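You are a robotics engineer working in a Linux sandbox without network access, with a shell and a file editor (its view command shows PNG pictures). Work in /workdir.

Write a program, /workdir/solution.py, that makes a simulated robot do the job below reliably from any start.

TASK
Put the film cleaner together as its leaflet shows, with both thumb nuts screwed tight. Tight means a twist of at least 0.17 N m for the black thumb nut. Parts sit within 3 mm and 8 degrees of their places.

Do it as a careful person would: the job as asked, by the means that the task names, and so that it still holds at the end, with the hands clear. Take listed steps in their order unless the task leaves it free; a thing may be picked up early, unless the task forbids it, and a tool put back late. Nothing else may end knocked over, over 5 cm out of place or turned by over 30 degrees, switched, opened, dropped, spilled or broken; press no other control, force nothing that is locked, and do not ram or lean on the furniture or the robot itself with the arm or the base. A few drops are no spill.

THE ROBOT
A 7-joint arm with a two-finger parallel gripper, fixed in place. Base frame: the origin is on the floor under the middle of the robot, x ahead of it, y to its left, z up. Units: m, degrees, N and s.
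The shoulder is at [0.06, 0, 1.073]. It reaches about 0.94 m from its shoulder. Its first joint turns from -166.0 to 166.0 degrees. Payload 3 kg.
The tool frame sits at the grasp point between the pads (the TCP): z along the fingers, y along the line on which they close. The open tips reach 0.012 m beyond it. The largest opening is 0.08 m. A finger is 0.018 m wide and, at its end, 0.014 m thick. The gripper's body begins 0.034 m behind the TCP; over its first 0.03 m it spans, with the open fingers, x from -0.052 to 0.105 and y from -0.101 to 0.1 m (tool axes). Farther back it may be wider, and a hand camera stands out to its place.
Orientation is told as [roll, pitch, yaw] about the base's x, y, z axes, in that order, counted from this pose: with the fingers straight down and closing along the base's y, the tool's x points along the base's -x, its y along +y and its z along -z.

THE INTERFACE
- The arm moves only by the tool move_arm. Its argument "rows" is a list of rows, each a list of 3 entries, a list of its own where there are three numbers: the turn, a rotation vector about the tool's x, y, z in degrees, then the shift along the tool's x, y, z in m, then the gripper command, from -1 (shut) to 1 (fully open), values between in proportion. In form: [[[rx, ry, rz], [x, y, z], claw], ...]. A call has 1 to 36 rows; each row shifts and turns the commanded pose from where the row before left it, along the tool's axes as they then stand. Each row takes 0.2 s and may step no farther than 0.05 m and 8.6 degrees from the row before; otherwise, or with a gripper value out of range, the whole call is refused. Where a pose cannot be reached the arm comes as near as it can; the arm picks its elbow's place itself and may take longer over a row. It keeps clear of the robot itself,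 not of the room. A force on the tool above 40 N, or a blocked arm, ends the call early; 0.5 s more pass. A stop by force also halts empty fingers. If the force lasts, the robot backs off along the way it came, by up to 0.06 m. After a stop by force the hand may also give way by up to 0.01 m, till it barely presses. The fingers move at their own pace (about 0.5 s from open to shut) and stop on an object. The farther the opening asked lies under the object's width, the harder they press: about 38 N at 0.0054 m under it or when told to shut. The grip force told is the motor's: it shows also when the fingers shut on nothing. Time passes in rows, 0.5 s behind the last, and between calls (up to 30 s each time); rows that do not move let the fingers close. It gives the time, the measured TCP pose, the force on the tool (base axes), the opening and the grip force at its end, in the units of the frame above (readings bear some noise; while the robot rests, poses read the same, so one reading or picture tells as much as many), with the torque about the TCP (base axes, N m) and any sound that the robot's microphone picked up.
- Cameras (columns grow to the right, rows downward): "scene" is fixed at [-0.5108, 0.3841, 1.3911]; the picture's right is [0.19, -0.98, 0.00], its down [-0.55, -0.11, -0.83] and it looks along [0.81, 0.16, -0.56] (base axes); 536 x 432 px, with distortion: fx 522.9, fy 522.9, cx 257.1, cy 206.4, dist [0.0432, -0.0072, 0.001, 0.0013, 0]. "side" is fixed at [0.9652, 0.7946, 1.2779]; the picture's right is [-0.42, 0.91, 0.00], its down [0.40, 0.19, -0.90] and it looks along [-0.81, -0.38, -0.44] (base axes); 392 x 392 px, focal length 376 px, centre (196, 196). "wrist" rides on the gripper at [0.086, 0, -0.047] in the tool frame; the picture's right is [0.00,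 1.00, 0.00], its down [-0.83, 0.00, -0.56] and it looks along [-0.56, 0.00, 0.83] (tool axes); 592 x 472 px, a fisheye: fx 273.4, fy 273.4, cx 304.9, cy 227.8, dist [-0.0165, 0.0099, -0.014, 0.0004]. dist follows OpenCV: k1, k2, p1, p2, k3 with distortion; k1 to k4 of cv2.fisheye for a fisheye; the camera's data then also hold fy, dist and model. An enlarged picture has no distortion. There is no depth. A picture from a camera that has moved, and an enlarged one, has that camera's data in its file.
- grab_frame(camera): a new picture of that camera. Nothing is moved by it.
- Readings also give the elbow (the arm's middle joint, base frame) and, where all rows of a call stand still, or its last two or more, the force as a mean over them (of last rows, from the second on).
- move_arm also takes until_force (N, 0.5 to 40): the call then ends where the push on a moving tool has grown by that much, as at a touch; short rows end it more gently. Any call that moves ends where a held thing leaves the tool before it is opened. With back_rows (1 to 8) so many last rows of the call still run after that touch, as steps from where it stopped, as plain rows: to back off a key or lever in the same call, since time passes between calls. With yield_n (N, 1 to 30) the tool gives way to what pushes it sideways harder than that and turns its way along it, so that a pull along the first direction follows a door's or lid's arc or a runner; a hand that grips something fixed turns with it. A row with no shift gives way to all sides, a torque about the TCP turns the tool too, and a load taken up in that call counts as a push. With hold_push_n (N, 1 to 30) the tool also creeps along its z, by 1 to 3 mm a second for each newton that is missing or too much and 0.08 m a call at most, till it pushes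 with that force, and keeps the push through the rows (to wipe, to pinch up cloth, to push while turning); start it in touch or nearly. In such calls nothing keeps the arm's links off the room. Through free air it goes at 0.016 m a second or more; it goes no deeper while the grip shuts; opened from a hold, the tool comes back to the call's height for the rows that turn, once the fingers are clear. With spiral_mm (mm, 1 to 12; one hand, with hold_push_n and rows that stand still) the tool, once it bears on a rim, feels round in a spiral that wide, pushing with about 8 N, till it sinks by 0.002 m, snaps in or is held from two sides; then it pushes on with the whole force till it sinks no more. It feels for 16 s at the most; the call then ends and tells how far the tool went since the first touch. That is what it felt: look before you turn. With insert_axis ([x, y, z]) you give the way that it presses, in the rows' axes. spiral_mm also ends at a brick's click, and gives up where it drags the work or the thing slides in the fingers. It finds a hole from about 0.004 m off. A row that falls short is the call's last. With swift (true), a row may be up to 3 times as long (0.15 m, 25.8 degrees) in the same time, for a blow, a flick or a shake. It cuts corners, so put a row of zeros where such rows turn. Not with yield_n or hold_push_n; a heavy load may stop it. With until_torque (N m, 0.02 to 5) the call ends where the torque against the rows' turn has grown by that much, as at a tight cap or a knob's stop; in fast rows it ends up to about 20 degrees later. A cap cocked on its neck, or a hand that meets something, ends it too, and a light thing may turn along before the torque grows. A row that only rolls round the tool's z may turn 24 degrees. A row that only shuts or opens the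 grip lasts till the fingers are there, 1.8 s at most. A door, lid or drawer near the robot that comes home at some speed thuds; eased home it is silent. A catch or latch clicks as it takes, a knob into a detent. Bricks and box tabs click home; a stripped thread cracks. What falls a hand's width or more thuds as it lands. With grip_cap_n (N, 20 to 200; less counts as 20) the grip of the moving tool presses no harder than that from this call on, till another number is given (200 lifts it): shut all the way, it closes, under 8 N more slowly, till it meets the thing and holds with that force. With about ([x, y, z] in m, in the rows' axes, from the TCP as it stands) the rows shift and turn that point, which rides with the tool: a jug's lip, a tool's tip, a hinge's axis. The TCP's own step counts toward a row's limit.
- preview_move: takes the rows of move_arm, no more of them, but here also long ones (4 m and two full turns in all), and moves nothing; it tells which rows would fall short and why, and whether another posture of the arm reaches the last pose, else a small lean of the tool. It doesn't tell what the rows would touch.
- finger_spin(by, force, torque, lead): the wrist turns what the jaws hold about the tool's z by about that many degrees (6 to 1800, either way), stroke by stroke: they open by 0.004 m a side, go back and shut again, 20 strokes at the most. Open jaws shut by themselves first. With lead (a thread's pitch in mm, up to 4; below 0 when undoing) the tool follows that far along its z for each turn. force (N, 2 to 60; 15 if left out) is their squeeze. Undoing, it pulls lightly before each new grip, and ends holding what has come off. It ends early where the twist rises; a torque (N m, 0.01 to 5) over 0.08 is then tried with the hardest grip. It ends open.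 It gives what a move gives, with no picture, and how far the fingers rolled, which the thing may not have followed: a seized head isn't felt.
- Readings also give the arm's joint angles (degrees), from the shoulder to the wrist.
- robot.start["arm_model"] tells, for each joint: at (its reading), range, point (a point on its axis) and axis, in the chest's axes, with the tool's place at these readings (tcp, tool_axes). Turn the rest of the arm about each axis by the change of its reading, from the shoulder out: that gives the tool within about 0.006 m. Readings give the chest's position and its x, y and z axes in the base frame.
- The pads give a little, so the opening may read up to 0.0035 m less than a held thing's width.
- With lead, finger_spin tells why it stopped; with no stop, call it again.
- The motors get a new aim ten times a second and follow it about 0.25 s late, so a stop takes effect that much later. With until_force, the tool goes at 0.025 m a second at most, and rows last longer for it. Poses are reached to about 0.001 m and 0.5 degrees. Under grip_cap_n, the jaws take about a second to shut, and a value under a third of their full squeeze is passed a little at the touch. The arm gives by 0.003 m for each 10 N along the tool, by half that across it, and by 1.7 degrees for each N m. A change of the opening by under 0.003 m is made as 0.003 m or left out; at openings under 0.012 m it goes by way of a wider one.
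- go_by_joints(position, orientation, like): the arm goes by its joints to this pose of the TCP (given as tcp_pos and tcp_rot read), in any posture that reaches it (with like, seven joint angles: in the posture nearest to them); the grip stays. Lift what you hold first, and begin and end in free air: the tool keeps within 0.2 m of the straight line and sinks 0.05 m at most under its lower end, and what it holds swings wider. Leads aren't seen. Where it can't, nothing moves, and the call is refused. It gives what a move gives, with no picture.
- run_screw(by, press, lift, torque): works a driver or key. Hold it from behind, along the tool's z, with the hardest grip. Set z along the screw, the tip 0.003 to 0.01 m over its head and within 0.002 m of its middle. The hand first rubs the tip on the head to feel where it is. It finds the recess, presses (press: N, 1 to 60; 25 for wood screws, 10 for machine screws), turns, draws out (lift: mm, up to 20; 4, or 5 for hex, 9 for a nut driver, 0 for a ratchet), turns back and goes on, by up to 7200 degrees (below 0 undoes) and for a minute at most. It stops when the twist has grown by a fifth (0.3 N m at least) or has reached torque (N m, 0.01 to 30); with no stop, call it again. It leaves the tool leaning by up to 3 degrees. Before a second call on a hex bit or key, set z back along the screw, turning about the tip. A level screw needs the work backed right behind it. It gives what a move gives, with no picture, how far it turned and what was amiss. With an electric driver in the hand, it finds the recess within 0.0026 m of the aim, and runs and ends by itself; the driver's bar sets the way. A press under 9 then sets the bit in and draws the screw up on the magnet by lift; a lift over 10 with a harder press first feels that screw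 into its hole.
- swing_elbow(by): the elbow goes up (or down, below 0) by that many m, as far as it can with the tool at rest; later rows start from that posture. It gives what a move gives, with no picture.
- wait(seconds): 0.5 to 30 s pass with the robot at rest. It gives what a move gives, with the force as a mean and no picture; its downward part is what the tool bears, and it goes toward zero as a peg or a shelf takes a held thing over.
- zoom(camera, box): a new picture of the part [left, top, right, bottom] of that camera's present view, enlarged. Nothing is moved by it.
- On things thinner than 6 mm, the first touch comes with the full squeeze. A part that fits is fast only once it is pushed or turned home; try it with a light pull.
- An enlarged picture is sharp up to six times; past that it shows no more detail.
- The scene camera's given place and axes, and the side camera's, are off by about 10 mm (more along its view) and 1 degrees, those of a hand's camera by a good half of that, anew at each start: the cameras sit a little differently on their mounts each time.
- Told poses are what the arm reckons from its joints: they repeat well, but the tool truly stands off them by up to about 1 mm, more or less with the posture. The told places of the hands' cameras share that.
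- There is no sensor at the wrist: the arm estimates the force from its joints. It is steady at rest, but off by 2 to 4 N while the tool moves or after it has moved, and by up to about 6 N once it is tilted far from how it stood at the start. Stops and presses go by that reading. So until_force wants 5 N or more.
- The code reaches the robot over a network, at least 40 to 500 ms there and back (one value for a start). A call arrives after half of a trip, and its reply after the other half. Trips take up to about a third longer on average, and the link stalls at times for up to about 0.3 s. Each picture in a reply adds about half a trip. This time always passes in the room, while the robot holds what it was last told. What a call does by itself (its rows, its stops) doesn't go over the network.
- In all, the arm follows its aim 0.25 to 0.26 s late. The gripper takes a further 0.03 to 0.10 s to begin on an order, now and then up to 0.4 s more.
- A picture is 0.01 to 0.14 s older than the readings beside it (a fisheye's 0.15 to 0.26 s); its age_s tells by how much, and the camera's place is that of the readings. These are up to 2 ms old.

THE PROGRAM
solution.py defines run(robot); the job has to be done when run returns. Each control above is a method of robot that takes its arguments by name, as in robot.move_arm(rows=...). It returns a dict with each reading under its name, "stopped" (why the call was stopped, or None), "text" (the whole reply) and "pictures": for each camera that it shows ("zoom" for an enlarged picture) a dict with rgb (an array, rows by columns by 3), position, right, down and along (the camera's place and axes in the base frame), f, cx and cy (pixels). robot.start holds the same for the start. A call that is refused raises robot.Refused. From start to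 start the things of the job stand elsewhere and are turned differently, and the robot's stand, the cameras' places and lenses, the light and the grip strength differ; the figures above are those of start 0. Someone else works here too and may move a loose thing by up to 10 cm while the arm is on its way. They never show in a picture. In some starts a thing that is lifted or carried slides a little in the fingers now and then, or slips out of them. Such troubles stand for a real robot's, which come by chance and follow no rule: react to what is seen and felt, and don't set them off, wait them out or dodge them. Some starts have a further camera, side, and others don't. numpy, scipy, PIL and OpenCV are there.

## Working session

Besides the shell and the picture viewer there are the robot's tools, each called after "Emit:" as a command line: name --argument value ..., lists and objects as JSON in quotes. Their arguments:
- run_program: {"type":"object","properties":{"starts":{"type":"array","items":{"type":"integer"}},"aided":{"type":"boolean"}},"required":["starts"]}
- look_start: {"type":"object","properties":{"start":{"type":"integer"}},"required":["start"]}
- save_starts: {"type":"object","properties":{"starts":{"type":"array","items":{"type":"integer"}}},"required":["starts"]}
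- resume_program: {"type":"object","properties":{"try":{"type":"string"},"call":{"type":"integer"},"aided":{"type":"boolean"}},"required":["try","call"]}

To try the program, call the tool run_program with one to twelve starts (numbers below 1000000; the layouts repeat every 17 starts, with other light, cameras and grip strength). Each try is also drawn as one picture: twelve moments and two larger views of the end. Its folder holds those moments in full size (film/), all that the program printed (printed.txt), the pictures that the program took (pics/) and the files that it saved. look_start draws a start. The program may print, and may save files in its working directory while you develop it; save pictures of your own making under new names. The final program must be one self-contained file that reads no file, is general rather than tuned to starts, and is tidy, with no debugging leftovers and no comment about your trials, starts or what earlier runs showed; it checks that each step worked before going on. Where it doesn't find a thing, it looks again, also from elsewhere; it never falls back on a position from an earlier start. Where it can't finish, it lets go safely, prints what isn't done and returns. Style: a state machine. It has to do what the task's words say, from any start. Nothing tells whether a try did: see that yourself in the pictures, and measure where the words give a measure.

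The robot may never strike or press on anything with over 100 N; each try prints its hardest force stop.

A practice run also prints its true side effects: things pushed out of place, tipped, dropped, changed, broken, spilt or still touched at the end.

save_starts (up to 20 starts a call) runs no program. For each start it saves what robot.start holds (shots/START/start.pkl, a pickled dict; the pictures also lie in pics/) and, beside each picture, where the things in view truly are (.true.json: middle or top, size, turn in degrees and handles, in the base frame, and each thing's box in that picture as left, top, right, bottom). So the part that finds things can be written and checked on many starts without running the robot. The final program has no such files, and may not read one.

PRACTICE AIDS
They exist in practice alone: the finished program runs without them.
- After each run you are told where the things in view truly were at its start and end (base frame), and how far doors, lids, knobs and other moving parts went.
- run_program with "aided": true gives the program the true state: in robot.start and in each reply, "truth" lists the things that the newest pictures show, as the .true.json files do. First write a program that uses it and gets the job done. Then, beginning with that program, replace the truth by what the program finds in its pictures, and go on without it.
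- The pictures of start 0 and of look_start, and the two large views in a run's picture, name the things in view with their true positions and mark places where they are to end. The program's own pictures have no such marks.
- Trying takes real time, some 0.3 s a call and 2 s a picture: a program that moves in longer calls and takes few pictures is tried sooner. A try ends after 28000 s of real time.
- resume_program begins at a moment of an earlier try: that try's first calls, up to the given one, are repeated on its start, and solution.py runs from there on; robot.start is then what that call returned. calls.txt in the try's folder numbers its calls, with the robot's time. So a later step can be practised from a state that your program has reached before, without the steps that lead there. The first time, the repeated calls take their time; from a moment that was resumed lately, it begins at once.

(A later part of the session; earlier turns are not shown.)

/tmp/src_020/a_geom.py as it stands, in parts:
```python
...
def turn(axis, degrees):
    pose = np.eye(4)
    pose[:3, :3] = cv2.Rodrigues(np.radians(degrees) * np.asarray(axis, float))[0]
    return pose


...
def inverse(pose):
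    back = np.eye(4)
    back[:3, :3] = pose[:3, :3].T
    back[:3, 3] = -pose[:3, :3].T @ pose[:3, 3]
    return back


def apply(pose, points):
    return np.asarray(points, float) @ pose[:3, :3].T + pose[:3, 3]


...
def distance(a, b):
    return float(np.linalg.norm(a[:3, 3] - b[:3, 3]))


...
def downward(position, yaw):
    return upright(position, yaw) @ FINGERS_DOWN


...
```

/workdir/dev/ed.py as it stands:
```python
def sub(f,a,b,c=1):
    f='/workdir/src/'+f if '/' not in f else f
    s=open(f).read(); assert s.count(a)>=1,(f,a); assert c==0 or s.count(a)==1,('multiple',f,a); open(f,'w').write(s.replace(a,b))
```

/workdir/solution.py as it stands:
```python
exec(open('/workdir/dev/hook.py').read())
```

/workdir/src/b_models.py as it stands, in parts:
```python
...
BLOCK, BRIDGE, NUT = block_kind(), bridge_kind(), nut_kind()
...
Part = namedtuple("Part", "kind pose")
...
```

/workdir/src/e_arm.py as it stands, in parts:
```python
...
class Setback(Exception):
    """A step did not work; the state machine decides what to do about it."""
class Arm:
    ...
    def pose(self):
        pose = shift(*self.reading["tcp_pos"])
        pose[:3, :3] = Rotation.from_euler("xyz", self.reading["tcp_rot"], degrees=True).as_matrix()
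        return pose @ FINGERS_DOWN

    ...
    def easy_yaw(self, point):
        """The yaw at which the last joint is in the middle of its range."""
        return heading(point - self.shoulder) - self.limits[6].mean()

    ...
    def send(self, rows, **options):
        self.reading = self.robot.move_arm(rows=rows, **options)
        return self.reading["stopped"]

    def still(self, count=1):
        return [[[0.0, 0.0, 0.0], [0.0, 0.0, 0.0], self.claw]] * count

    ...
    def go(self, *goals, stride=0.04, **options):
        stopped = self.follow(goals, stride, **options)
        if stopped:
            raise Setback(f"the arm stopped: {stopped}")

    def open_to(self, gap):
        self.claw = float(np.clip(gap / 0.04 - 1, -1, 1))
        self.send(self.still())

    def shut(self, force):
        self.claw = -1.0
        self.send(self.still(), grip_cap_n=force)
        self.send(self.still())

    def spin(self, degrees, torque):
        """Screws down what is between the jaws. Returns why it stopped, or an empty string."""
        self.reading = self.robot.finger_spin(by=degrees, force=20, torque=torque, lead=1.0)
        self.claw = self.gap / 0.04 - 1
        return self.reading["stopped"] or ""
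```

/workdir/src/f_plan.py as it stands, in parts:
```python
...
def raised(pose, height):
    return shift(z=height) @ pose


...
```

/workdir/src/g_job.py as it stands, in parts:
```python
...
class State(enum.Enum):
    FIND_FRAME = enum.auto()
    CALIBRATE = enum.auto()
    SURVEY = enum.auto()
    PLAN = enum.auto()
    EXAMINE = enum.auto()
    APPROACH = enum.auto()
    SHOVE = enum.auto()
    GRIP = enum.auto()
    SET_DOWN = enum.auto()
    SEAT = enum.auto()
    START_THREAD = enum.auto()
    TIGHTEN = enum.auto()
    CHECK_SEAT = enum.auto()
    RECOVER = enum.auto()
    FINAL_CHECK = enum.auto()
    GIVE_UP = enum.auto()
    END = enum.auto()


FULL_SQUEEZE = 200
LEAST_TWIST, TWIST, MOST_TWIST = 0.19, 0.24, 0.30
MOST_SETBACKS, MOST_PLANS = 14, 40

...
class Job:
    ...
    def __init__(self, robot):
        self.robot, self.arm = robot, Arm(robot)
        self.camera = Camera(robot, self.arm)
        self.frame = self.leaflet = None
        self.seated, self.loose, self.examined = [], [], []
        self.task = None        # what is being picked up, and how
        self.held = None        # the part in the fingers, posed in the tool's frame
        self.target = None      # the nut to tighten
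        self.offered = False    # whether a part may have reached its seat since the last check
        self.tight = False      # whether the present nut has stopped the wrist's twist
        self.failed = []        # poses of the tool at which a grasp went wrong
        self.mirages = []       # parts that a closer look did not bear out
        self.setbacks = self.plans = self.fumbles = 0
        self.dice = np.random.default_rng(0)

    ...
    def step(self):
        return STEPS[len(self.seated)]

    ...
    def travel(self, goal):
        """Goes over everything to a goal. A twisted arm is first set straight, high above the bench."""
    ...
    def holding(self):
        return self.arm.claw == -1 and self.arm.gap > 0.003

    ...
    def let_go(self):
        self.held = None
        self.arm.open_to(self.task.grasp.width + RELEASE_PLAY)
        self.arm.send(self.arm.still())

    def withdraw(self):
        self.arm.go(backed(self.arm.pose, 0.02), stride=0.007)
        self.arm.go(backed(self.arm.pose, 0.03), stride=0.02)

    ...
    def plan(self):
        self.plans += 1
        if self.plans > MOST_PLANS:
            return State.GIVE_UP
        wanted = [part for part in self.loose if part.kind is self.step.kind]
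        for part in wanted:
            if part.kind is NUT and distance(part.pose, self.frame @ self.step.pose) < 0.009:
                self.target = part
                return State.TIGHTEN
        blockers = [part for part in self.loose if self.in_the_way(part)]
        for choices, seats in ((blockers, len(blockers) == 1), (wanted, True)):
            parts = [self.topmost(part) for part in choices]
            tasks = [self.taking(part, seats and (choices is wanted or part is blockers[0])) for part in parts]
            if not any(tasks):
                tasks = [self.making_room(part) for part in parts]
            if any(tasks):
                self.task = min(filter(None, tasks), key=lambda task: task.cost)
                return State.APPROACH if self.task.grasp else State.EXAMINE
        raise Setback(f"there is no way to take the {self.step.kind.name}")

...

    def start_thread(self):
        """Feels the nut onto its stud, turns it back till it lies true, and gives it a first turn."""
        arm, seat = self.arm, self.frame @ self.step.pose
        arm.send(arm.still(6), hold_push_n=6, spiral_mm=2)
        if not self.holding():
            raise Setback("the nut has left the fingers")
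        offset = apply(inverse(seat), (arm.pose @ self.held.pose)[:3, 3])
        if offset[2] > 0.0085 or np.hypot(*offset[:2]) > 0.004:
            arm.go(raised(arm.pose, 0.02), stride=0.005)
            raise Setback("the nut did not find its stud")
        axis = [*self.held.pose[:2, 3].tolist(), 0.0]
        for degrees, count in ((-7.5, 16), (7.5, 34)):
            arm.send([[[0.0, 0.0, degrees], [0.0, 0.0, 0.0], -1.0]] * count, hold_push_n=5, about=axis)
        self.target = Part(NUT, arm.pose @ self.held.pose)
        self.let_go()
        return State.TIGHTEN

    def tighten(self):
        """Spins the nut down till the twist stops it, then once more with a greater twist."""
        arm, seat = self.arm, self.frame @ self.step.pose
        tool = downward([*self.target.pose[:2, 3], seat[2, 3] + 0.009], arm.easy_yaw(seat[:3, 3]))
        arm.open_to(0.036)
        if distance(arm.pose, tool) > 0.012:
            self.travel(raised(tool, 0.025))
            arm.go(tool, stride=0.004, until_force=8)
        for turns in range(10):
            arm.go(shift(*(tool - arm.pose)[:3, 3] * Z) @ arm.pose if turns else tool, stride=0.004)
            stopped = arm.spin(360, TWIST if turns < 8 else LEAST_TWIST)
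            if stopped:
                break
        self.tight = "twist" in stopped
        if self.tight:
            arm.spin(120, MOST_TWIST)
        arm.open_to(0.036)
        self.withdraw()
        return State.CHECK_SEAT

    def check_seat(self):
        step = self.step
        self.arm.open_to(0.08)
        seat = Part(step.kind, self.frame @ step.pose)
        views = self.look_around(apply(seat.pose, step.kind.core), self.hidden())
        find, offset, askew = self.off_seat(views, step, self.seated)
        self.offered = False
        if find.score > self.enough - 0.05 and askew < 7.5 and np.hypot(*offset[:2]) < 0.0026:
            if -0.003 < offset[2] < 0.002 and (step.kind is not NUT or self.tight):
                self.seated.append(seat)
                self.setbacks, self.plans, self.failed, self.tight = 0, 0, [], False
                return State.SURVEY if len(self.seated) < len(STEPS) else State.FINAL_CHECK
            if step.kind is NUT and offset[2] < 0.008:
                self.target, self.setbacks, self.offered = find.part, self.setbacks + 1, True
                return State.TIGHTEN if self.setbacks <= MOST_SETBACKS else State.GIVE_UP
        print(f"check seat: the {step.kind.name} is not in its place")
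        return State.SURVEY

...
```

```bash
cd /workdir && cat > dev/x_nut.py <<'E'
import numpy as np
def run(robot):
    def nut():
        r=robot.grab_frame(camera='wrist')
        c=[t for t in r['truth'] if 'nut' in t['name'] and t['centre'][2]>0.87]
        return c[0]['yaw'] if c else None
    Z=[0.0,0.0,0.0]
    def mv(deg,claw,n=1): return robot.move_arm(rows=[[[0,0,deg],Z,claw]]*n)
    mv(-8,-0.1,16)
    print('rest open',[mv(0,-0.1)['torque'][2] for k in range(8)])
    print('moving open',[mv(1.5,-0.1)['torque'][2] for k in range(10)])
    robot.move_arm(rows=[[Z,Z,-1.0]],grip_cap_n=200); mv(0,-1.0)
    print('rest shut',[mv(0,-1.0)['torque'][2] for k in range(4)],nut())
    for j in range(8):
        rs=[mv(2.5,-1.0) for k in range(4)]
        print([r['torque'][2] for r in rs],rs[-1]['tcp_rot'][2],nut(),[r.get('sound') for r in rs if r.get('sound')],rs[-1]['wrist_force'])
    print('rest',[mv(0,-1.0)['torque'][2] for k in range(8)])
    mv(0,-0.1)
E
cp dev/x_nut.py solution.py
```

```text
(no output)
```

Emit:
resume_program --try "023_start41" --call 314 --aided true

```text
start 41: the program ran to its end; ended at 756 s after 75 calls; force stops 0; side effects: none; picture: runs/026_start41/film.png
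truly, at the start (base frame, m): white adhesive roll middle [0.336, 0.31, 0.753], turned 21.0 degrees; blue tacky roll middle [0.439, 0.69, 0.751], turned 7.0 degrees; blue tacky roll middle [0.43, 0.631, 0.751], turned 4.0 degrees; white adhesive roll middle [0.023, 0.614, 0.753], turned -75.0 degrees; red pressure block middle [0.13, 0.657, 0.752], turned 39.0 degrees; red pressure block middle [0.423, 0.393, 0.752], turned 168.0 degrees; yellow bridge middle [0.269, 0.459, 0.744], turned 85.0 degrees; black thumb nut middle [0.487, 0.448, 0.747], turned -36.0 degrees; black thumb nut middle [0.341, 0.425, 0.747], turned 178.0 degrees
truly, at the end (base frame, m): white adhesive roll middle [0.15, 0.51, 0.77], turned -180.0 degrees; blue tacky roll middle [0.15, 0.51, 0.816], turned 0.0 degrees; blue tacky roll middle [0.151, 0.51, 0.794], turned 0.0 degrees; white adhesive roll middle [0.15, 0.51, 0.84], turned 0.0 degrees; red pressure block middle [0.212, 0.509, 0.856], turned -180.0 degrees; red pressure block middle [0.088, 0.511, 0.856], turned -179.0 degrees; yellow bridge middle [0.151, 0.51, 0.873], turned -180.0 degrees; black thumb nut middle [0.062, 0.51, 0.885], turned 65.0 degrees; black thumb nut middle [0.341, 0.425, 0.747], turned 178.0 degrees; green driver card middle [-0.072, 0.521, 0.766], turned 0.0 degrees; green driver card middle [-0.072, 0.555, 0.766], turned 0.0 degrees; blue pattern card middle [-0.072, 0.589, 0.766], turned 0.0 degrees; purple blade fuse middle [-0.085, 0.466, 0.755], turned 0.0 degrees; green driver card middle [-0.072, 0.623, 0.766], turned 0.0 degrees; purple blade fuse middle [-0.085, 0.432, 0.755], turned 0.0 degrees; purple blade fuse middle [-0.085, 0.398, 0.755], turned 0.0 degrees
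rest open [-0.03, -0.03, -0.04, -0.03, -0.03, -0.03, -0.04, -0.03]
moving open [-0.07, -0.07, -0.05, -0.04, -0.04, -0.08, -0.08, -0.05, -0.03, -0.04]
rest shut [-0.09, -0.14, -0.03, -0.12] 90.0
[0.2, 0.14, 0.1, 0.02] 168.2 90.0 [] [0.7, 1.1, 0.2]
[0.11, 0.06, -0.02, 0.22] 158.4 90.0 [] [1.2, 1.7, 2.2]
[0.28, 0.32, 0.47, 0.43] 148.6 82.0 [] [-0.3, 1.6, 1.9]
[0.29, 0.39, 0.37, 0.33] 138.8 74.0 [] [1.1, -0.1, 1.0]
[0.59, 0.6, 0.57, 0.66] 129.0 67.0 [] [0.3, 1.7, 1.2]
[0.49, 0.5, 0.47, 0.3] 119.0 66.0 [] [0.7, 0.8, 1.2]
[0.22, 0.24, 0.31, 0.27] 108.5 65.0 [] [-0.1, 1.2, 1.8]
[0.1, 0.11, 0.18, 0.16] 98.2 65.0 [] [0.5, 0.4, 0.7]
rest [0.1, -0.19, 0.03, 0.06, 0.0, 0.05, 0.05, -0.11]
```

```bash
cd /workdir && cp dev/wrapper.py solution.py && cp -r src /tmp/src_023 && cat dev/ed.py && python3 - <<'E'
import sys; sys.path.insert(0,'dev')
from ed import sub
g='src/g_job.py'
s=open(g).read()
a=s.index('    def start_thread(self):'); b=s.index('    def check_seat(self):')
s=s[:a]+'''    def start_thread(self):
        """Presses the nut onto its stud, feeling round for it if need be, and gives it a first turn."""
        arm, seat = self.arm, self.frame @ self.step.pose
        if (arm.pose @ self.held.pose)[2, 3] - seat[2, 3] > 0.0075:
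            arm.send(arm.still(6), hold_push_n=6, spiral_mm=2)
        offset = apply(inverse(seat), (arm.pose @ self.held.pose)[:3, 3])
        if offset[2] > 0.0085 or np.hypot(*offset[:2]) > 0.004:
            raise Setback("the nut did not find its stud")
        if self.holding():
            arm.send(arm.still(3), hold_push_n=5)
            arm.roll(7.5, 18, hold_push_n=5, until_torque=MOST_TWIST, about=[*self.held.pose[:2, 3].tolist(), 0.0])
        if not self.holding():
            raise Setback("the nut has left the fingers")
        self.target = Part(NUT, arm.pose @ self.held.pose)
        self.let_go()
        return State.SPIN_DOWN

    def spin_down(self):
        """Spins the nut down its stud till the twist stops the wrist."""
        arm, seat = self.arm, self.frame @ self.step.pose
        tool = downward([*self.target.pose[:2, 3], seat[2, 3] + 0.009], arm.easy_yaw(seat[:3, 3]))
        arm.open_to(NUT_GAP)
        if distance(arm.pose, tool) > 0.012:
            self.travel(raised(tool, 0.025))
            arm.go(tool, stride=0.004, until_force=8)
        arm.go(tool, stride=0.004)
        for _ in range(int((self.target.pose[2, 3] - seat[2, 3]) / THREAD_PITCH) + 3):
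            if arm.spin(360, TWIST):
                break
            arm.go(raised(arm.pose, tool[2, 3] - arm.pose[2, 3]), stride=0.004)
        return State.TIGHTEN

    def tighten(self):
        """Turns the nut on by small steps with the full squeeze, and measures the twist that it bears."""
        arm = self.arm
        arm.open_to(NUT_GAP)
        arm.roll(-7.5, 14)
        idle = np.mean([arm.roll(1.5) for _ in range(4)])
        push = arm.force
        arm.shut(FULL_SQUEEZE)
        twists, self.borne = [], 0.0
        while len(twists) < 30 and self.borne < MOST_TWIST and np.linalg.norm(arm.force - push) < 15:
            twists.append(arm.roll(2.5) - idle)
            self.borne = max(self.borne, sum(twists[-4:]) / 4)
        arm.open_to(NUT_GAP)
        self.withdraw()
        return State.CHECK_SEAT

'''+s[b:]
open(g,'w').write(s)
sub(g,"    TIGHTEN = enum.auto()\n","    SPIN_DOWN = enum.auto()\n    TIGHTEN = enum.auto()\n")
sub(g,"LEAST_TWIST, TWIST, MOST_TWIST = 0.19, 0.24, 0.30\n","NUT_GAP = 0.036\nLEAST_TWIST, TWIST, MOST_TWIST = 0.20, 0.22, 0.30\n")
sub(g,"        self.tight = False      # whether the present nut has stopped the wrist's twist\n","        self.borne = 0.0        # the greatest twist that the present nut has borne\n")
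sub(g,"                self.target = part\n                return State.TIGHTEN","                self.target = part\n                return State.SPIN_DOWN")
sub(g,"(step.kind is not NUT or self.tight)","(step.kind is not NUT or self.borne > LEAST_TWIST)")
sub(g,"self.setbacks, self.plans, self.failed, self.tight = 0, 0, [], False","self.setbacks, self.plans, self.failed, self.borne = 0, 0, [], 0.0")
sub(g,"return State.TIGHTEN if self.setbacks","return State.SPIN_DOWN if self.setbacks")
e='src/e_arm.py'
sub(e,'''    def spin(self, degrees, torque):
        """Screws down what is between the jaws. Returns why it stopped, or an empty string."""
        self.reading = self.robot.finger_spin(by=degrees, force=20, torque=torque, lead=1.0)
        self.claw = self.gap / 0.04 - 1
        return self.reading["stopped"] or ""''','''    def roll(self, degrees, count=1, **options):
        """Turns the downward tool about its own axis, row by row. Returns the twist against that turn."""
        self.send([[[0.0, 0.0, degrees], [0.0, 0.0, 0.0], self.claw]] * count, **options)
        return self.reading["torque"][2]

    def spin(self, degrees, torque):
        """Screws down what is between the jaws. Returns why it stopped early, if it did."""
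        self.reading = self.robot.finger_spin(by=degrees, force=20, torque=torque, lead=1000 * THREAD_PITCH)
        self.claw = self.gap / 0.04 - 1
        return self.reading["stopped"]''')
E
cat src/a_geom.py src/b_models.py
```

```text
def sub(f,a,b,c=1):
    f='/workdir/src/'+f if '/' not in f else f
    s=open(f).read(); assert s.count(a)>=1,(f,a); assert c==0 or s.count(a)==1,('multiple',f,a); open(f,'w').write(s.replace(a,b))
"""Assembles the film cleaner: four rolls, two pressure blocks, the bridge and two thumb nuts.

Everything is found with the cameras. Shapes are matched to picture edges, grasps are planned
against a model of the hand and the bench, and a state machine checks every step.
Lengths are in metres, angles in degrees, poses are 4 x 4 matrices.
"""
import contextlib
import enum
import functools
import itertools
from collections import namedtuple

import cv2
import numpy as np
from scipy.spatial import ConvexHull, cKDTree
from scipy.spatial.transform import Rotation

X, Y, Z = np.eye(3)
FINGERS_DOWN = np.diag([-1.0, 1.0, -1.0, 1.0])


# ---------------------------------------------------------------- poses

def shift(x=0.0, y=0.0, z=0.0):
    pose = np.eye(4)
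    pose[:3, 3] = x, y, z
    return pose


def turn(axis, degrees):
    pose = np.eye(4)
    pose[:3, :3] = cv2.Rodrigues(np.radians(degrees) * np.asarray(axis, float))[0]
    return pose


def twist(six):
    """The pose of a shift and a rotation vector (radians)."""
    pose = shift(*six[:3])
    pose[:3, :3] = cv2.Rodrigues(np.asarray(six[3:], float))[0]
    return pose


def inverse(pose):
    back = np.eye(4)
    back[:3, :3] = pose[:3, :3].T
    back[:3, 3] = -pose[:3, :3].T @ pose[:3, 3]
    return back


def apply(pose, points):
    return np.asarray(points, float) @ pose[:3, :3].T + pose[:3, 3]


def unit(vectors):
    vectors = np.asarray(vectors, float)
    return vectors / (np.linalg.norm(vectors, axis=-1, keepdims=True) + 1e-12)


def rotation_between(a, b):
    """The rotation vector (degrees, in a's axes) that turns pose a into pose b."""
    return np.degrees(Rotation.from_matrix(a[:3, :3].T @ b[:3, :3]).as_rotvec())


def angle_between(a, b):
    return float(np.degrees(np.arccos(np.clip((np.sum(a[:3, :3] * b[:3, :3]) - 1) / 2, -1, 1))))


def distance(a, b):
    return float(np.linalg.norm(a[:3, 3] - b[:3, 3]))


def slant(direction):
    """How far a direction is from straight up."""
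    return float(np.degrees(np.arccos(np.clip(direction[2], -1, 1))))


def heading(vector):
    return float(np.degrees(np.arctan2(vector[1], vector[0])))


def wrapped(degrees, period=360.0):
    return (degrees + period / 2) % period - period / 2


def turning(direction, goal):
    """The shortest turn that takes one direction into another."""
    return turn(unit(np.cross(direction + 1e-6 * X, goal)), np.degrees(np.arccos(np.clip(direction @ goal, -1, 1))))


def upright(position, yaw):
    return shift(*position) @ turn(Z, yaw)


def about(point, yaw):
    """A turn about the vertical through a point."""
    return upright(point, yaw) @ shift(*-point)


def downward(position, yaw):
    return upright(position, yaw) @ FINGERS_DOWN


# ---------------------------------------------------------------- shapes

class Solid:
    """A convex body. A hollow one marks a hole's mouth; a steel one lacks its part's colour."""

    def __init__(self, corners, drawn=True, hollow=False, steel=False):
        self.corners = np.asarray(corners, float)
        self.drawn, self.hollow, self.steel = drawn, hollow, steel
        hull = ConvexHull(self.corners)
        _, first, face = np.unique(hull.equations.round(5) + 0.0, axis=0,
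                                   return_index=True, return_inverse=True)
        self.planes = hull.equations[first]
        self.triangles = self.corners[hull.simplices]
        self.edges = []
        for i, neighbours in enumerate(hull.neighbors):
            for k, j in enumerate(neighbours):
                a, b = self.planes[face[i]], self.planes[face[j]]
                if i < j and a[:3] @ b[:3] < 0.9999:
                    self.edges.append((*np.delete(self.triangles[i], k, axis=0), a, b))


def corners(xs, ys, zs):
    return list(itertools.product(xs, ys, zs))


def grid(xs, ys, step, zs):
    return np.stack(np.meshgrid(np.arange(*xs, step), np.arange(*ys, step), zs), -1).reshape(-1, 3)


def both(half):
    return -half, half


def box(xs, ys, zs, drawn=True):
    return Solid(corners(xs, ys, zs), drawn)


def ring(radius, height, sides, centre=(0.0, 0.0)):
    angles = np.arange(sides) * 2 * np.pi / sides
    return np.c_[centre[0] + radius * np.cos(angles), centre[1] + radius * np.sin(angles),
                 np.full(sides, height)]


def post(profile, centre=(0.0, 0.0), sides=24, **looks):
    """A round body about z from (radius, height) pairs."""
    return Solid(np.vstack([ring(r, z, sides, centre) for r, z in profile]), **looks)


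def mouth(radius, height, centre=(0.0, 0.0), **looks):
    return post([(radius, height - 1e-4), (radius, height + 1e-4)], centre, 16, hollow=True, **looks)


def rod(profile, sides, steel=False):
    """A round body about x from (radius, x) pairs."""
    return Solid(np.vstack([ring(r, x, sides) for r, x in profile])[:, [2, 0, 1]], steel=steel)


class Shape:
    """Several solids, with points along their edges and all over their skin."""

    def __init__(self, solids, spacing=0.002):
        self.solids, self.spacing = solids, spacing
        self.corners = np.vstack([s.corners for s in solids])
        self.low, self.high = self.corners.min(axis=0), self.corners.max(axis=0)
        self.planes = np.vstack([s.planes for s in solids])
        self.first_plane = np.cumsum([0] + [len(s.planes) for s in solids[:-1]])
        rows = []
        for solid in solids:
            for a, b, left, right in solid.edges if solid.drawn else []:
                count = max(1, round(np.linalg.norm(b - a) / spacing))
                rows += [np.r_[a + (b - a) * (k + 0.5) / count, unit(b - a), left, right,
                               -1 if solid.hollow else 1, solid.steel] for k in range(count)]
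        rows = np.reshape(rows, (-1, 16))
        self.points, self.tangents, self.left, self.right, self.sense, self.steel = np.split(
            rows, [3, 6, 10, 14, 15], axis=1)
        self.sharp = np.sum(self.left[:, :3] * self.right[:, :3], axis=1) < 0.84

    def hull(self):
        return self.corners[ConvexHull(self.corners).vertices]

    def skin(self):
        points = []
        for a, b, c in np.vstack([s.triangles for s in self.solids]):
            n = int(np.linalg.norm([b - a, c - a, c - b], axis=1).max() / self.spacing) + 1
            i, j = np.triu_indices(n + 1)
            points.append(a + np.outer(i / n, b - a) + np.outer(1 - j / n, c - a))
        points = np.vstack(points)
        return points[np.unique(np.round(points / (2 * self.spacing)), axis=0, return_index=True)[1]]

    def hides(self, eye, points, swell=-0.0002):
        """Which points the shape hides from the eye (all in the shape's frame)."""
        rays = points - eye + 1e-12
        near, far = (self.low - swell - eye) / rays, (self.high + swell - eye) / rays
        hit = np.minimum(near, far).max(axis=1, initial=0.0) < np.maximum(near, far).min(axis=1, initial=1.0)
        if hit.any():
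            slope = rays[hit] @ self.planes[:, :3].T
            slope[np.abs(slope) < 1e-12] = 1e-12
            crossing = (swell - self.planes[:, :3] @ eye - self.planes[:, 3]) / slope
            enter = np.maximum.reduceat(np.where(slope < 0, crossing, 0.0), self.first_plane, axis=1)
            leave = np.minimum.reduceat(np.where(slope > 0, crossing, 1.0), self.first_plane, axis=1)
            hit[hit] = np.any(np.maximum(enter, 0.0) < np.minimum(leave, 1.0), axis=1)
        return hit

    def depth(self, points):
        """How far the points lie outside the shape (a lower bound; below zero inside)."""
        heights = points @ self.planes[:, :3].T + self.planes[:, 3]
        return np.maximum.reduceat(heights, self.first_plane, axis=1).min(axis=1)

    def outline(self, eye):
        """Edge points seen from the eye, their tangents, outward normals on the rim, and which are steel."""
        left = self.left[:, :3] @ eye + self.left[:, 3] > 0
        right = self.right[:, :3] @ eye + self.right[:, 3] > 0
        rim = left ^ right
        seen = np.flatnonzero(rim | (self.sharp & left))
        seen = seen[~self.hides(eye, self.points[seen])]
        outward = unit(self.left[seen, :3] + self.right[seen, :3]) * (rim[:, None] * self.sense)[seen]
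        return self.points[seen], self.tangents[seen], outward, self.steel[seen, 0] > 0


# ---------------------------------------------------------------- the kit, the bench and the hand

BENCH_HEIGHT = 0.74
STUD_X, STUD_TOP, PILLAR_TOP = 0.088, 0.148, 0.130
UPRIGHT_X, UPRIGHT_TOP, SLOT_FLOOR, BASE_TOP = 0.062, 0.1155, 0.027, 0.010
PAD_MIDDLE = 0.0027


def frame_shape():
    """The frame, from the bench top under its middle; x runs from upright to upright."""
    solids = [box(both(0.104), both(0.0376), (0.0, BASE_TOP))]
    for end in (-1, 1):
        xs = (end * 0.057, end * 0.067)
        for side in (-1, 1):
            stem = corners(xs, (side * 0.00435, side * 0.024), (BASE_TOP, 0.1125))
            tip = corners((end * 0.059, end * 0.065), (side * 0.00635, side * 0.024), [UPRIGHT_TOP])
            solids.append(Solid(stem + tip))
        centre = (end * STUD_X, 0.0)
        solids += [box(xs, both(0.005), (BASE_TOP, SLOT_FLOOR), drawn=False),
                   post([(0.007, BASE_TOP), (0.007, PILLAR_TOP)], centre),
                   post([(0.003, PILLAR_TOP), (0.003, STUD_TOP - 0.002), (0.002, STUD_TOP)], centre, 16)]
    return Shape(solids)


def roll_shape(radius):
    solids = [rod([(r, end * x) for r, x in ((radius, 0.0492), (radius - 0.0008, 0.050)) for end in (-1, 1)], 28)]
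    for end in (-1, 1):
        collar, shaft = ((0.006, 0.050), (0.006, 0.0548), (0.0048, 0.056)), ((0.004, 0.056), (0.004, 0.0712), (0.0032, 0.072))
        solids += [rod([(r, end * x) for r, x in profile], 14, steel=True) for profile in (collar, shaft)]
    return Shape(solids)


@functools.cache
def hand_shape(gap, margin=0.0, camera=True):
    """The gripper with its camera, in the tool frame; all but the fingers swell by the margin."""
    housing = [(0.072, -0.058), (0.090, -0.045), (0.108, -0.064), (0.089, -0.080)]
    boom = [(0.025, -0.099), (0.025, -0.087), (0.082, -0.074), (0.078, -0.062)]
    bodies = [corners(both(0.019), both(0.099), [-0.034]) + corners(both(0.021), both(0.101), [-0.044])
              + corners(both(0.024), (-0.098, 0.103), [-0.104]) + corners(both(0.008), [0.103], [-0.126])
              + corners(both(0.032), both(0.025), (-0.088, -0.100)),
              [*ring(0.046, -0.104, 12), *ring(0.046, -0.190, 12)] + corners(both(0.040), [-0.089], (-0.108, -0.150)),
              corners((-0.052, -0.025), both(0.018), (-0.043, -0.080)),
              [(x, y, z) for x, z in housing for y in both(0.013)],
              [(x, y, z) for x, z in boom for y in both(0.006)]]
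    swell = np.array(corners(*[both(margin)] * 3))
    solids = [Solid((np.array(body)[:, None] + swell).reshape(-1, 3), drawn=False)
              for body in (bodies if camera else bodies[:1])]
    for side in (-1, 1):
        def across(*ys):
            return [side * (gap / 2 + y) for y in ys]
        pad = (corners(both(0.009), across(0.0, 0.0145), (-0.0065, 0.009))
               + corners(both(0.0065), across(0.0, 0.0145), [0.0115]))
        shank = (corners(both(0.009), across(0.008, 0.016), [-0.0065])
                 + corners(both(0.0105), across(0.010, 0.027), (-0.024, -0.036)))
        solids += [Solid(pad, drawn=False), Solid(shank, drawn=False)]
    return Shape(solids)


FRAME = frame_shape()

# Ends of some edges on the finger at +y, with y counted from its pad's face.
FINGER_EDGES = np.array([[(8.90, 9.35, 8.56), (8.87, 9.44, -6.50)], [(10.4, 7.99, -6.39), (-6.86, 8.03, -6.31)],
                         [(6.31, 2.00, 11.09), (6.36, 9.05, 11.16)], [(8.88, 14.27, 8.35), (9.11, 14.26, -6.93)],
                         [(8.85, 16.11, -6.81), (11.16, 25.1, -23.71)], [(-8.77, 1.0, -5.81), (-8.83, 7.71, -5.95)]]) / 1000

# What is screwed to the bench beside the frame, in the frame's axes: tray, plate, racks.
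FITTINGS = Shape([box((0.143, 0.277), (-0.077, 0.108), (0.0, 0.004)),
                  box((0.143, 0.152), (-0.077, 0.108), (0.0, 0.024)),
                  box((0.268, 0.277), (-0.077, 0.108), (0.0, 0.024)),
                  box((0.310, 0.350), (0.010, 0.100), (0.0, 0.004)),
                  box((-0.257, -0.190), (-0.007, 0.168), (0.0, 0.050)),
                  box((-0.252, -0.221), (-0.165, -0.025), (0.0, 0.026))], 0.003)
BENCH_FRONT, CRATES_X = -0.215, 0.58

# The room that the other work on the bench takes up, in the frame's axes.
NEIGHBOURS = Shape([box((-0.45, -0.27), (-0.17, 0.19), (0.0, 0.06)),
                    Solid(corners((-0.65, -0.215), (0.21, 0.42), [0.0])
                          + corners((-0.65, -0.215), [0.363], [0.265]))], 0.006)

# The leaflet on its stand, from the middle of its lower edge.
LEAFLET_SLOPE, LEAFLET_CARD = np.array([0.0, 0.153, 0.265]), 0.0065
LEAFLET = Shape([Solid(corners(both(0.210), (0.0, 0.193), [0.0])
                       + corners(both(0.210), LEAFLET_SLOPE[1:2], LEAFLET_SLOPE[2:]))], 0.004)

# A way to pinch a part: the axis along which the jaws close, and the pads' middle on the part.
Pinch = namedtuple("Pinch", "axis width spot cost")
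# A way for a part to lie on the bench: how it is turned, a rank that grows with the work of getting
# it the right way up, how far off it may be set down (degrees), and the yaws that look different.
Rest = namedtuple("Rest", "pose rank slack yaws")
HALF_ROUND, ALL_ROUND = range(0, 180, 12), range(0, 360, 12)


class Kind:
    """One sort of part. The core is a cloud of points within its coloured body."""

    def __init__(self, name, colour, count, shape, pinches, rests, symmetries):
        self.name, self.colour, self.count, self.shape = name, colour, count, shape
        self.pinches, self.rests, self.symmetries = pinches, rests, symmetries
        body = Shape(shape.solids[:1], 0.003)
        middle, half = (body.high + body.low) / 2, (body.high - body.low) / 2
        self.core = middle + (body.skin - middle) * (1 - 0.0025 / half)


def roll_kind(colour, radius):
    places = [(along, 2 * radius) for along in (0.0, 0.012, 0.021, 0.032, 0.043)] + [(0.066, 0.008)]
    pinches = [Pinch(turn(X, lean)[:3, 1], width, along * X + turn(X, lean)[:3, 2] * high,
                     0.02 * abs(lean) + 700 * along ** 2 + 200 * high)
               for lean in (0, -5, 5, -10, 10, -14, 14) for reach, width in places
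               for along in {reach, -reach} for high in (0.0, 0.003, 0.0055)]
    symmetries = [turn(Z, yaw) @ turn(X, lean) for yaw in (0, 180) for lean in range(-60, 61, 5)]
    return Kind(f"{colour} roll", colour, 2, roll_shape(radius), pinches,
                [Rest(np.eye(4), 0, 30, HALF_ROUND)], symmetries)


def small_pinches(shape, yaws, flats, heights):
    """Pinches all round a small part; square ones on its flats are much preferred."""
    pinches = []
    for yaw, lean in itertools.product(yaws, (0, -7, 7, -14, 14)):
        forward, axis, _ = (turn(Z, yaw) @ turn(X, lean))[:3, :3].T
        askew = 1.0 * (yaw % flats != 0) + 0.12 * abs(lean)
        spots = itertools.product([0.0], heights[:2]) if askew else \
            itertools.product((0.0, -0.005, 0.005, -0.009, 0.009), heights)
        pinches += [Pinch(axis, np.ptp(shape.corners @ axis), aside * forward + high * Z,
                          askew + 150 * abs(aside) + 100 * abs(high - heights[0])) for aside, high in spots]
    return pinches + [Pinch(Z, shape.high[2] - shape.low[2], spot, 2.0) for spot in ring(0.004, 0.0, 4)]


def block_kind():
    shape = Shape([box(both(0.0085), both(0.011), (0.0, 0.012)),
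                   box((0.0055, 0.0085), both(0.011), (-0.006, 0.0)),
                   box((-0.0085, -0.0055), both(0.011), (-0.006, 0.0)),
                   box(both(0.004), both(0.004), (-0.012, 0.0))])
    pinches = small_pinches(shape, range(0, 180, 15), 90, (0.010, 0.013, 0.006, 0.002, -0.002))
    rests = [Rest(np.eye(4), 0, 3, HALF_ROUND), Rest(turn(X, 180), 3, 0, HALF_ROUND)]
    for sign, yaws in ((1, ALL_ROUND), (-1, ())):
        rests += [Rest(turn(Y, sign * 90), 1, 20, yaws), Rest(turn(X, sign * 40.6), 1, 0, yaws),
                  Rest(turn(X, sign * 90), 2, 20, yaws)]
    return Kind("pressure block", "red", 2, shape, pinches, rests, [turn(Z, 0), turn(Z, 180)])


def bridge_kind():
    shape = Shape([box(both(0.099), both(0.013), both(0.004))]
                  + [mouth(0.0035, z, (x, 0.0)) for x in both(STUD_X) for z in both(0.004)])
    places = [along for reach in (0.015, 0.03, 0.05, 0.07, 0.091) for along in both(reach)]
    pinches = [Pinch(Y, 0.026, np.array([along, 0.0, high]), 400 * along ** 2 + 200 * (high - 0.006))
               for along in places for high in (0.006, 0.008)]
    pinches += [Pinch(turn(X, lean)[:3, 2], 0.008, np.array([along, aside, 0.0]), 1 + 400 * along ** 2)
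                for along in places for aside in both(0.007) for lean in (0, -10, 10)]
    return Kind("bridge", "yellow", 1, shape, pinches, [Rest(np.eye(4), 0, 68, HALF_ROUND)],
                [turn(Z, 0), turn(Z, 180)])


def nut_kind():
    shape = Shape([post([(0.012, -0.0025), (0.012, 0.0075)], sides=12),
                   post([(0.007, -0.0075), (0.007, -0.0025)], sides=12)]
                  + [mouth(0.0033, z, steel=True) for z in both(0.0075)])
    pinches = small_pinches(shape, range(15, 180, 30), 15, (0.006, 0.009, 0.002, -0.003, -0.006))
    rests = [Rest(np.eye(4), 0, 20, (0, 10, 20)), Rest(turn(X, 180), 3, 0, (0, 10, 20))]
    for yaw in range(15, 360, 30):
        yaws = ALL_ROUND if yaw == 15 else ()
        rests += [Rest(turn(X, 90) @ turn(Z, yaw), 2, 18, yaws), Rest(turn(X, 46) @ turn(Z, yaw), 1, 0, yaws)]
    return Kind("thumb nut", "black", 2, shape, pinches, rests,
                [turn(Z, yaw) for yaw in range(0, 360, 30)])


WHITE_ROLL, BLUE_ROLL = roll_kind("white", 0.013), roll_kind("blue", 0.011)
BLOCK, BRIDGE, NUT = block_kind(), bridge_kind(), nut_kind()
ROLLS, SMALL = (BLUE_ROLL, WHITE_ROLL), (BLOCK, NUT)
KINDS = (*ROLLS, BRIDGE, *SMALL)

Part = namedtuple("Part", "kind pose")

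# The leaflet's steps: each part with its place on the frame.
STEPS = [Part(WHITE_ROLL, shift(z=0.031)), Part(BLUE_ROLL, shift(z=0.055)),
         Part(BLUE_ROLL, shift(z=0.077)), Part(WHITE_ROLL, shift(z=0.101)),
         Part(BLOCK, shift(-UPRIGHT_X, 0.0, 0.117)), Part(BLOCK, shift(UPRIGHT_X, 0.0, 0.117)),
         Part(BRIDGE, shift(z=PILLAR_TOP + 0.004)),
         Part(NUT, shift(-STUD_X, 0.0, 0.1455)), Part(NUT, shift(STUD_X, 0.0, 0.1455))]
```

```bash
cd /workdir && cat src/c_view.py src/d0_fit.py
```

```text
# ---------------------------------------------------------------- pictures

def ramp(values, start, end):
    return np.clip((values - start) / (end - start), 0, 1)


def band(values, a, b, c, d):
    return np.minimum(ramp(values, a, b), ramp(values, d, c))


def told_pose(picture):
    pose = shift(*picture["position"])
    pose[:3, :3] = Rotation.from_matrix(np.c_[picture["right"], picture["down"], picture["along"]]).as_matrix()
    return pose


class View:
    """One picture. For the hand's camera, the carrier is the tool's pose when it was taken."""

    def __init__(self, picture, camera=None, gap=0.0):
        self.f, self.centre = picture["f"], np.array([picture["cx"], picture["cy"]]) - 0.5
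        self.lens, self.dist = picture.get("model"), picture.get("dist")
        self.camera, self.gap = camera, gap
        self.carrier = told_pose(picture) @ inverse(camera.told_mount if camera else np.eye(4))
        self.rgb = cv2.GaussianBlur(picture["rgb"].astype(np.float32), (0, 0), 0.8)
        self.size = np.array(self.rgb.shape[1::-1])
        self.members, self.edge_maps = {}, {}

    @property
    def pose(self):
        return self.carrier @ self.camera.mount if self.camera else self.carrier

    @property
    def eye(self):
        return self.pose[:3, 3]

    def pixels(self, local):
        """Where points given in the camera's axes appear."""
        x, y, z = np.moveaxis(local, -1, 0)
        if self.lens == "fisheye":
            radius = np.hypot(x, y) + 1e-12
            angle = np.arctan2(radius, z)
            scale = angle * np.polyval([*self.dist[::-1], 1], angle ** 2) / radius
            scale = np.where(angle < 1.02, scale, 1e3)
            return np.stack([x * scale, y * scale], -1) * self.f + self.centre
        x, y = x / np.maximum(z, 1e-6), y / np.maximum(z, 1e-6)
        if self.lens is not None:
            k1, k2, p1, p2, k3 = self.dist
            r2 = np.minimum(x * x + y * y, 1.0)
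            scale = np.polyval([k3, k2, k1, 1], r2)
            x, y = (x * scale + 2 * p1 * x * y + p2 * (r2 + 2 * x * x),
                    y * scale + 2 * p2 * x * y + p1 * (r2 + 2 * y * y))
        return np.clip(np.stack([x, y], -1) * self.f + self.centre, -1e4, 1e4)

    def project(self, points):
        return self.pixels(apply(inverse(self.pose), points))

    def covers(self, pixels, margin=2):
        return np.all((pixels > margin) & (pixels < self.size - 1 - margin), axis=-1)

    def sample(self, image, pixels):
        """Values of an image at a table of pixels."""
        return cv2.remap(image, pixels.astype(np.float32), None, cv2.INTER_LINEAR,
                         borderMode=cv2.BORDER_REPLICATE)

    def lookup(self, image, pixels):
        """Values of an image at a list of pixels."""
        columns, rows = np.moveaxis(np.clip(np.round(pixels), 0, self.size - 1).astype(int), -1, 0)
        return image[rows, columns]

    def tones(self):
        """Each pixel's tint and lightness, as logarithms over those of the bare bench."""
        log = np.log(self.rgb + 8)
        light = log.mean(axis=2)
        tint = log - light[..., None]
        if self.camera is None or self.camera.bench is None:
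            grey = (np.abs(tint).max(axis=2) < 0.2) & (self.rgb.min(axis=2) > 30)
            return tint - np.median(tint[grey], axis=0), light - np.median(light[grey])
        tint -= self.camera.bench_tint
        pixels = self.project(self.camera.bench)
        pixels = pixels[self.covers(pixels) & (np.abs(self.lookup(tint, pixels)).max(axis=1) < 0.03)]
        if len(pixels) < 30:
            return tint, light - np.median(light)
        across, down = np.moveaxis(np.indices(self.size).T - self.centre, -1, 0) / self.f
        basis = np.stack([np.ones_like(down), across, down, across ** 2 + down ** 2], -1)
        terms, levels = self.lookup(basis, pixels), self.lookup(light, pixels)
        shading = np.array([np.median(levels), 0.0, 0.0, 0.0])
        for width in (0.3, 0.15, 0.1):
            weighted = terms.T / (1 + ((levels - terms @ shading) / width) ** 2) ** 2 / len(levels)
            shading = np.linalg.solve(weighted @ terms + np.diag([0, 0.005, 0.005, 0.005]), weighted @ levels)
        return tint, light - (basis @ shading).astype(np.float32)

    def member(self, colour):
        """How well each pixel fits a colour, from 0 to 1. Close-ups allow for shade and sheen."""
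        if colour not in self.members:
            tint, light = self.tones
            red, green, blue = np.moveaxis(tint, -1, 0)
            warmth = cv2.GaussianBlur(red - blue, (0, 0), 1.0)
            ease = float(self.lens is None)
            self.members[colour] = {
                "blue": lambda: ramp(blue - red + 0.3 * ease, 0.5 - 0.1 * ease, 0.8),
                "red": lambda: ramp(red - green + 0.2 * ease, 0.35, 0.7) * ramp(green - blue, 0.7, 0.45),
                "yellow": lambda: ramp(green - blue + 0.2 * ease, 0.35, 0.75) * ramp(red - green, 0.55, 0.4),
                "white": lambda: band(warmth, *[0.03, 0.055, 0.09, 0.115] + ease * np.array([-0.015, -0.01, 0.015, 0.05]))
                * ramp(light + 0.3 * ease, -0.35, -0.05),
                "black": lambda: ramp(light - 0.3 * ease, -0.25, -0.7) * band(warmth, -0.18, -0.1, 0.1, 0.18),
                "paper": lambda: ramp(warmth, 0.02, 0.05) * ramp(light, 0.0, 0.2),
                "slate": lambda: band(blue - red, 0.1, 0.25, 0.6, 0.85) * band(green - red, 0.03, 0.1, 0.4, 0.6),
            }[colour]().astype(np.float32)
        return self.members[colour]

    def edges(self, radius):
        """For each of eight directions, how clear and how near (in pixels) a sharp edge is."""
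        if radius not in self.edge_maps:
            level = cv2.GaussianBlur(self.rgb.mean(axis=2), (0, 0), 2) + 30
            down, right = np.gradient(self.rgb, axis=(0, 1))
            slopes = [np.linalg.norm(right * np.float32(np.cos(angle)) + down * np.float32(np.sin(angle)), axis=2) / level
                      for angle in np.arange(8) * np.pi / 8]
            disc = cv2.getStructuringElement(cv2.MORPH_ELLIPSE, (2 * radius + 1,) * 2)
            clear = [ramp(slopes[k] - 1.5 * slopes[k - 4], 0.015, 0.07) for k in range(8)]
            self.edge_maps[radius] = np.array([cv2.GaussianBlur(cv2.dilate(image, disc), (0, 0), radius) for image in clear])
        return self.edge_maps[radius]


class Sight:
    """Where a picture would be taken from."""

    def __init__(self, tool, mount, gap):
        self.carrier, self.eye, self.gap = tool, apply(tool, mount[:3, 3]), gap


def hider(things):
    """A test for which points the hand, or one of these things, hides in a view."""
    def hidden(view, points):
        blocked = np.zeros(len(points), bool)
        hand = [(hand_shape(round(view.gap, 3), 0.001, camera=False), view.carrier)]
        for shape, pose in hand + things:
            back = inverse(pose)
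            blocked |= shape.hides(apply(back, view.eye), apply(back, points))
        return blocked
    return hidden

# ---------------------------------------------------------------- matching shapes to edges

class Trace:
    """The edge points of a shape as they should appear in one view."""

    def __init__(self, view, shape, in_camera, hidden=None):
        self.view = view
        points, tangents, outward, steel = shape.outline(inverse(in_camera)[:3, 3])
        local = apply(in_camera, points)
        keep = view.covers(view.pixels(local), 4) & (local[:, 2] > 0.01)
        if hidden is not None and keep.any():
            keep[keep] = ~hidden(view, apply(view.pose, local[keep]))
        self.points, local = points[keep], local[keep]
        self.pixels = view.pixels(local)
        along = view.pixels(apply(in_camera, self.points + 1e-3 * tangents[keep])) - self.pixels
        out = view.pixels(apply(in_camera, self.points + 1e-3 * outward[keep])) - self.pixels
        self.along = unit(along)
        self.normals = self.along[:, ::-1] * [1, -1]
        self.normals *= np.where(np.sum(out * self.normals, axis=1) < 0, -1, 1)[:, None]
        self.rim, self.steel = outward[keep].any(axis=1), steel[keep]
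        self.scale = view.f / np.linalg.norm(local, axis=1)
        self.length = np.minimum(np.linalg.norm(along, axis=1) * 1e3 / self.scale, 1.0)

    def profile(self, image, offsets):
        """The image across each edge point, at these offsets in pixels."""
        across = self.pixels[:, None] + offsets[..., None] * self.normals[:, None]
        return sum(self.view.sample(image, across + k * self.along[:, None]) for k in (-1, 0, 1)) / 3

    def search(self, reach, colour=None):
        """The offset to the likeliest edge within reach, and how clear that edge is (0 to 1)."""
        span = np.maximum(reach * self.scale, 2.0)
        steps = np.linspace(-1.4, 1.4, 29)
        offsets = span[:, None] * steps
        half = np.maximum(0.1 * span, 0.7)[:, None]
        step = self.profile(self.view.rgb, offsets + half) - self.profile(self.view.rgb, offsets - half)
        level = self.profile(self.view.rgb, offsets).mean(axis=(1, 2))[:, None] + 30
        strength = np.linalg.norm(step, axis=2) / level
        if colour is not None and self.view.lens is not None:
            member = self.view.member(colour)
            inside = self.profile(member, offsets - half - 1)
            drop = inside - self.profile(member, offsets + half + 1)
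            fitting = np.where(self.rim[:, None], np.clip(2 * drop, 0.05, 1), 0.5 * inside)
            strength *= np.where(self.steel[:, None], 0.25, fitting)
        middle = strength[:, 1:-1]
        peak = (middle >= strength[:, :-2]) & (middle >= strength[:, 2:])
        best = np.argmax(np.sqrt(middle) * peak * np.exp(-steps[1:-1] ** 2), axis=1) + 1
        rows = np.arange(len(best))
        before, top, after = (strength[rows, best + k] for k in (-1, 0, 1))
        fine = np.clip(0.5 * (before - after) / np.minimum(before - 2 * top + after, -1e-9), -1, 1)
        clear = np.clip((top - 0.02) / 0.08, 0, 1) * peak[rows, best - 1]
        return span * (steps[best] + 0.1 * fine), clear, span


def fit(sightings, spread, reaches, hidden=None, colour=None, start=0.0):
    """Finds the small changes that bring shapes onto the edges in their pictures.

    A sighting is (view, shape, place), where place(changes) is the shape's pose in the camera.
    The spread tells how large each change may be expected to be. Sheen and blur may swell or shrink
    a coloured rim a little. Also returns which share of that rim lies on an edge (of the whole
    outline, if no colour is given), and which share of the rest.
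    """
    changes = np.zeros(len(spread)) + start
    soft = colour in ("white", "blue") or sightings[0][0].lens is not None
    spread = np.r_[spread, 1e-9 if colour is None else 0.0003 if soft else 0.0001]
    for reach in reaches:
        terms = []
        for view, shape, place in sightings:
            trace = Trace(view, shape, place(changes), hidden)
            if len(trace.points) < 5:
                continue
            offset, clear, span = trace.search(reach, colour)
            slopes = [np.sum((view.pixels(apply(place(changes + 1e-5 * e), trace.points))
                              - trace.pixels) * trace.normals, axis=1) / 1e-5 / span
                      for e in np.eye(len(changes))]
            main = (trace.rim & ~trace.steel) | (colour is None)
            terms.append(np.column_stack([offset / span, clear, trace.length, main, *slopes, main * trace.scale / span]))
        if not terms:
            return changes, 0.0, 0.0
        offset, clear, length, main, *slopes = np.vstack(terms).T
        slopes, step = np.array(slopes), np.zeros(len(spread))
        for width in (1.0, 0.6, 0.4, 0.3):
            weighted = slopes * clear * length / (1 + ((offset - step @ slopes) / width) ** 2) ** 2
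            step = np.linalg.solve(weighted @ slopes.T + np.diag(spread ** -2.0),
                                   weighted @ offset - np.r_[changes, 0.0] / spread ** 2)
        changes = changes + step[:-1]
    matched = clear * (np.abs(offset - step @ slopes) < 0.75)
    return changes, *(matched @ share / (share.sum() + 1e-9) for share in (length * main, length * (1 - main)))


def scan(views, shape, pose, hidden, shifts):
    """For each shift of a shape, the share of its outline that then lies near edges."""
    total, length = np.zeros(len(shifts)), 1e-9
    for view in views:
        trace = Trace(view, shape, inverse(view.pose) @ pose, hidden)
        if len(trace.points) < 5:
            continue
        some = slice(None, None, len(trace.points) // 120 + 1)
        pixels = trace.pixels[some, None]
        slopes = (view.project(apply(pose, trace.points[some])[:, None] + 1e-3 * np.eye(3)) - pixels) * 1e3
        spots = np.clip(pixels + 0.5 + shifts @ slopes, 0, view.size - 1).astype(int)
        directions = np.round(np.arctan2(*trace.normals[some, ::-1].T) * 8 / np.pi).astype(int) % 8
        edges = view.edges(max(1, round(0.0006 * view.f / np.linalg.norm(pose[:3, 3] - view.eye))))
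        total += trace.length[some] @ edges[directions[:, None], spots[..., 1], spots[..., 0]] * some.step
        length += trace.length.sum()
    return total / length
```

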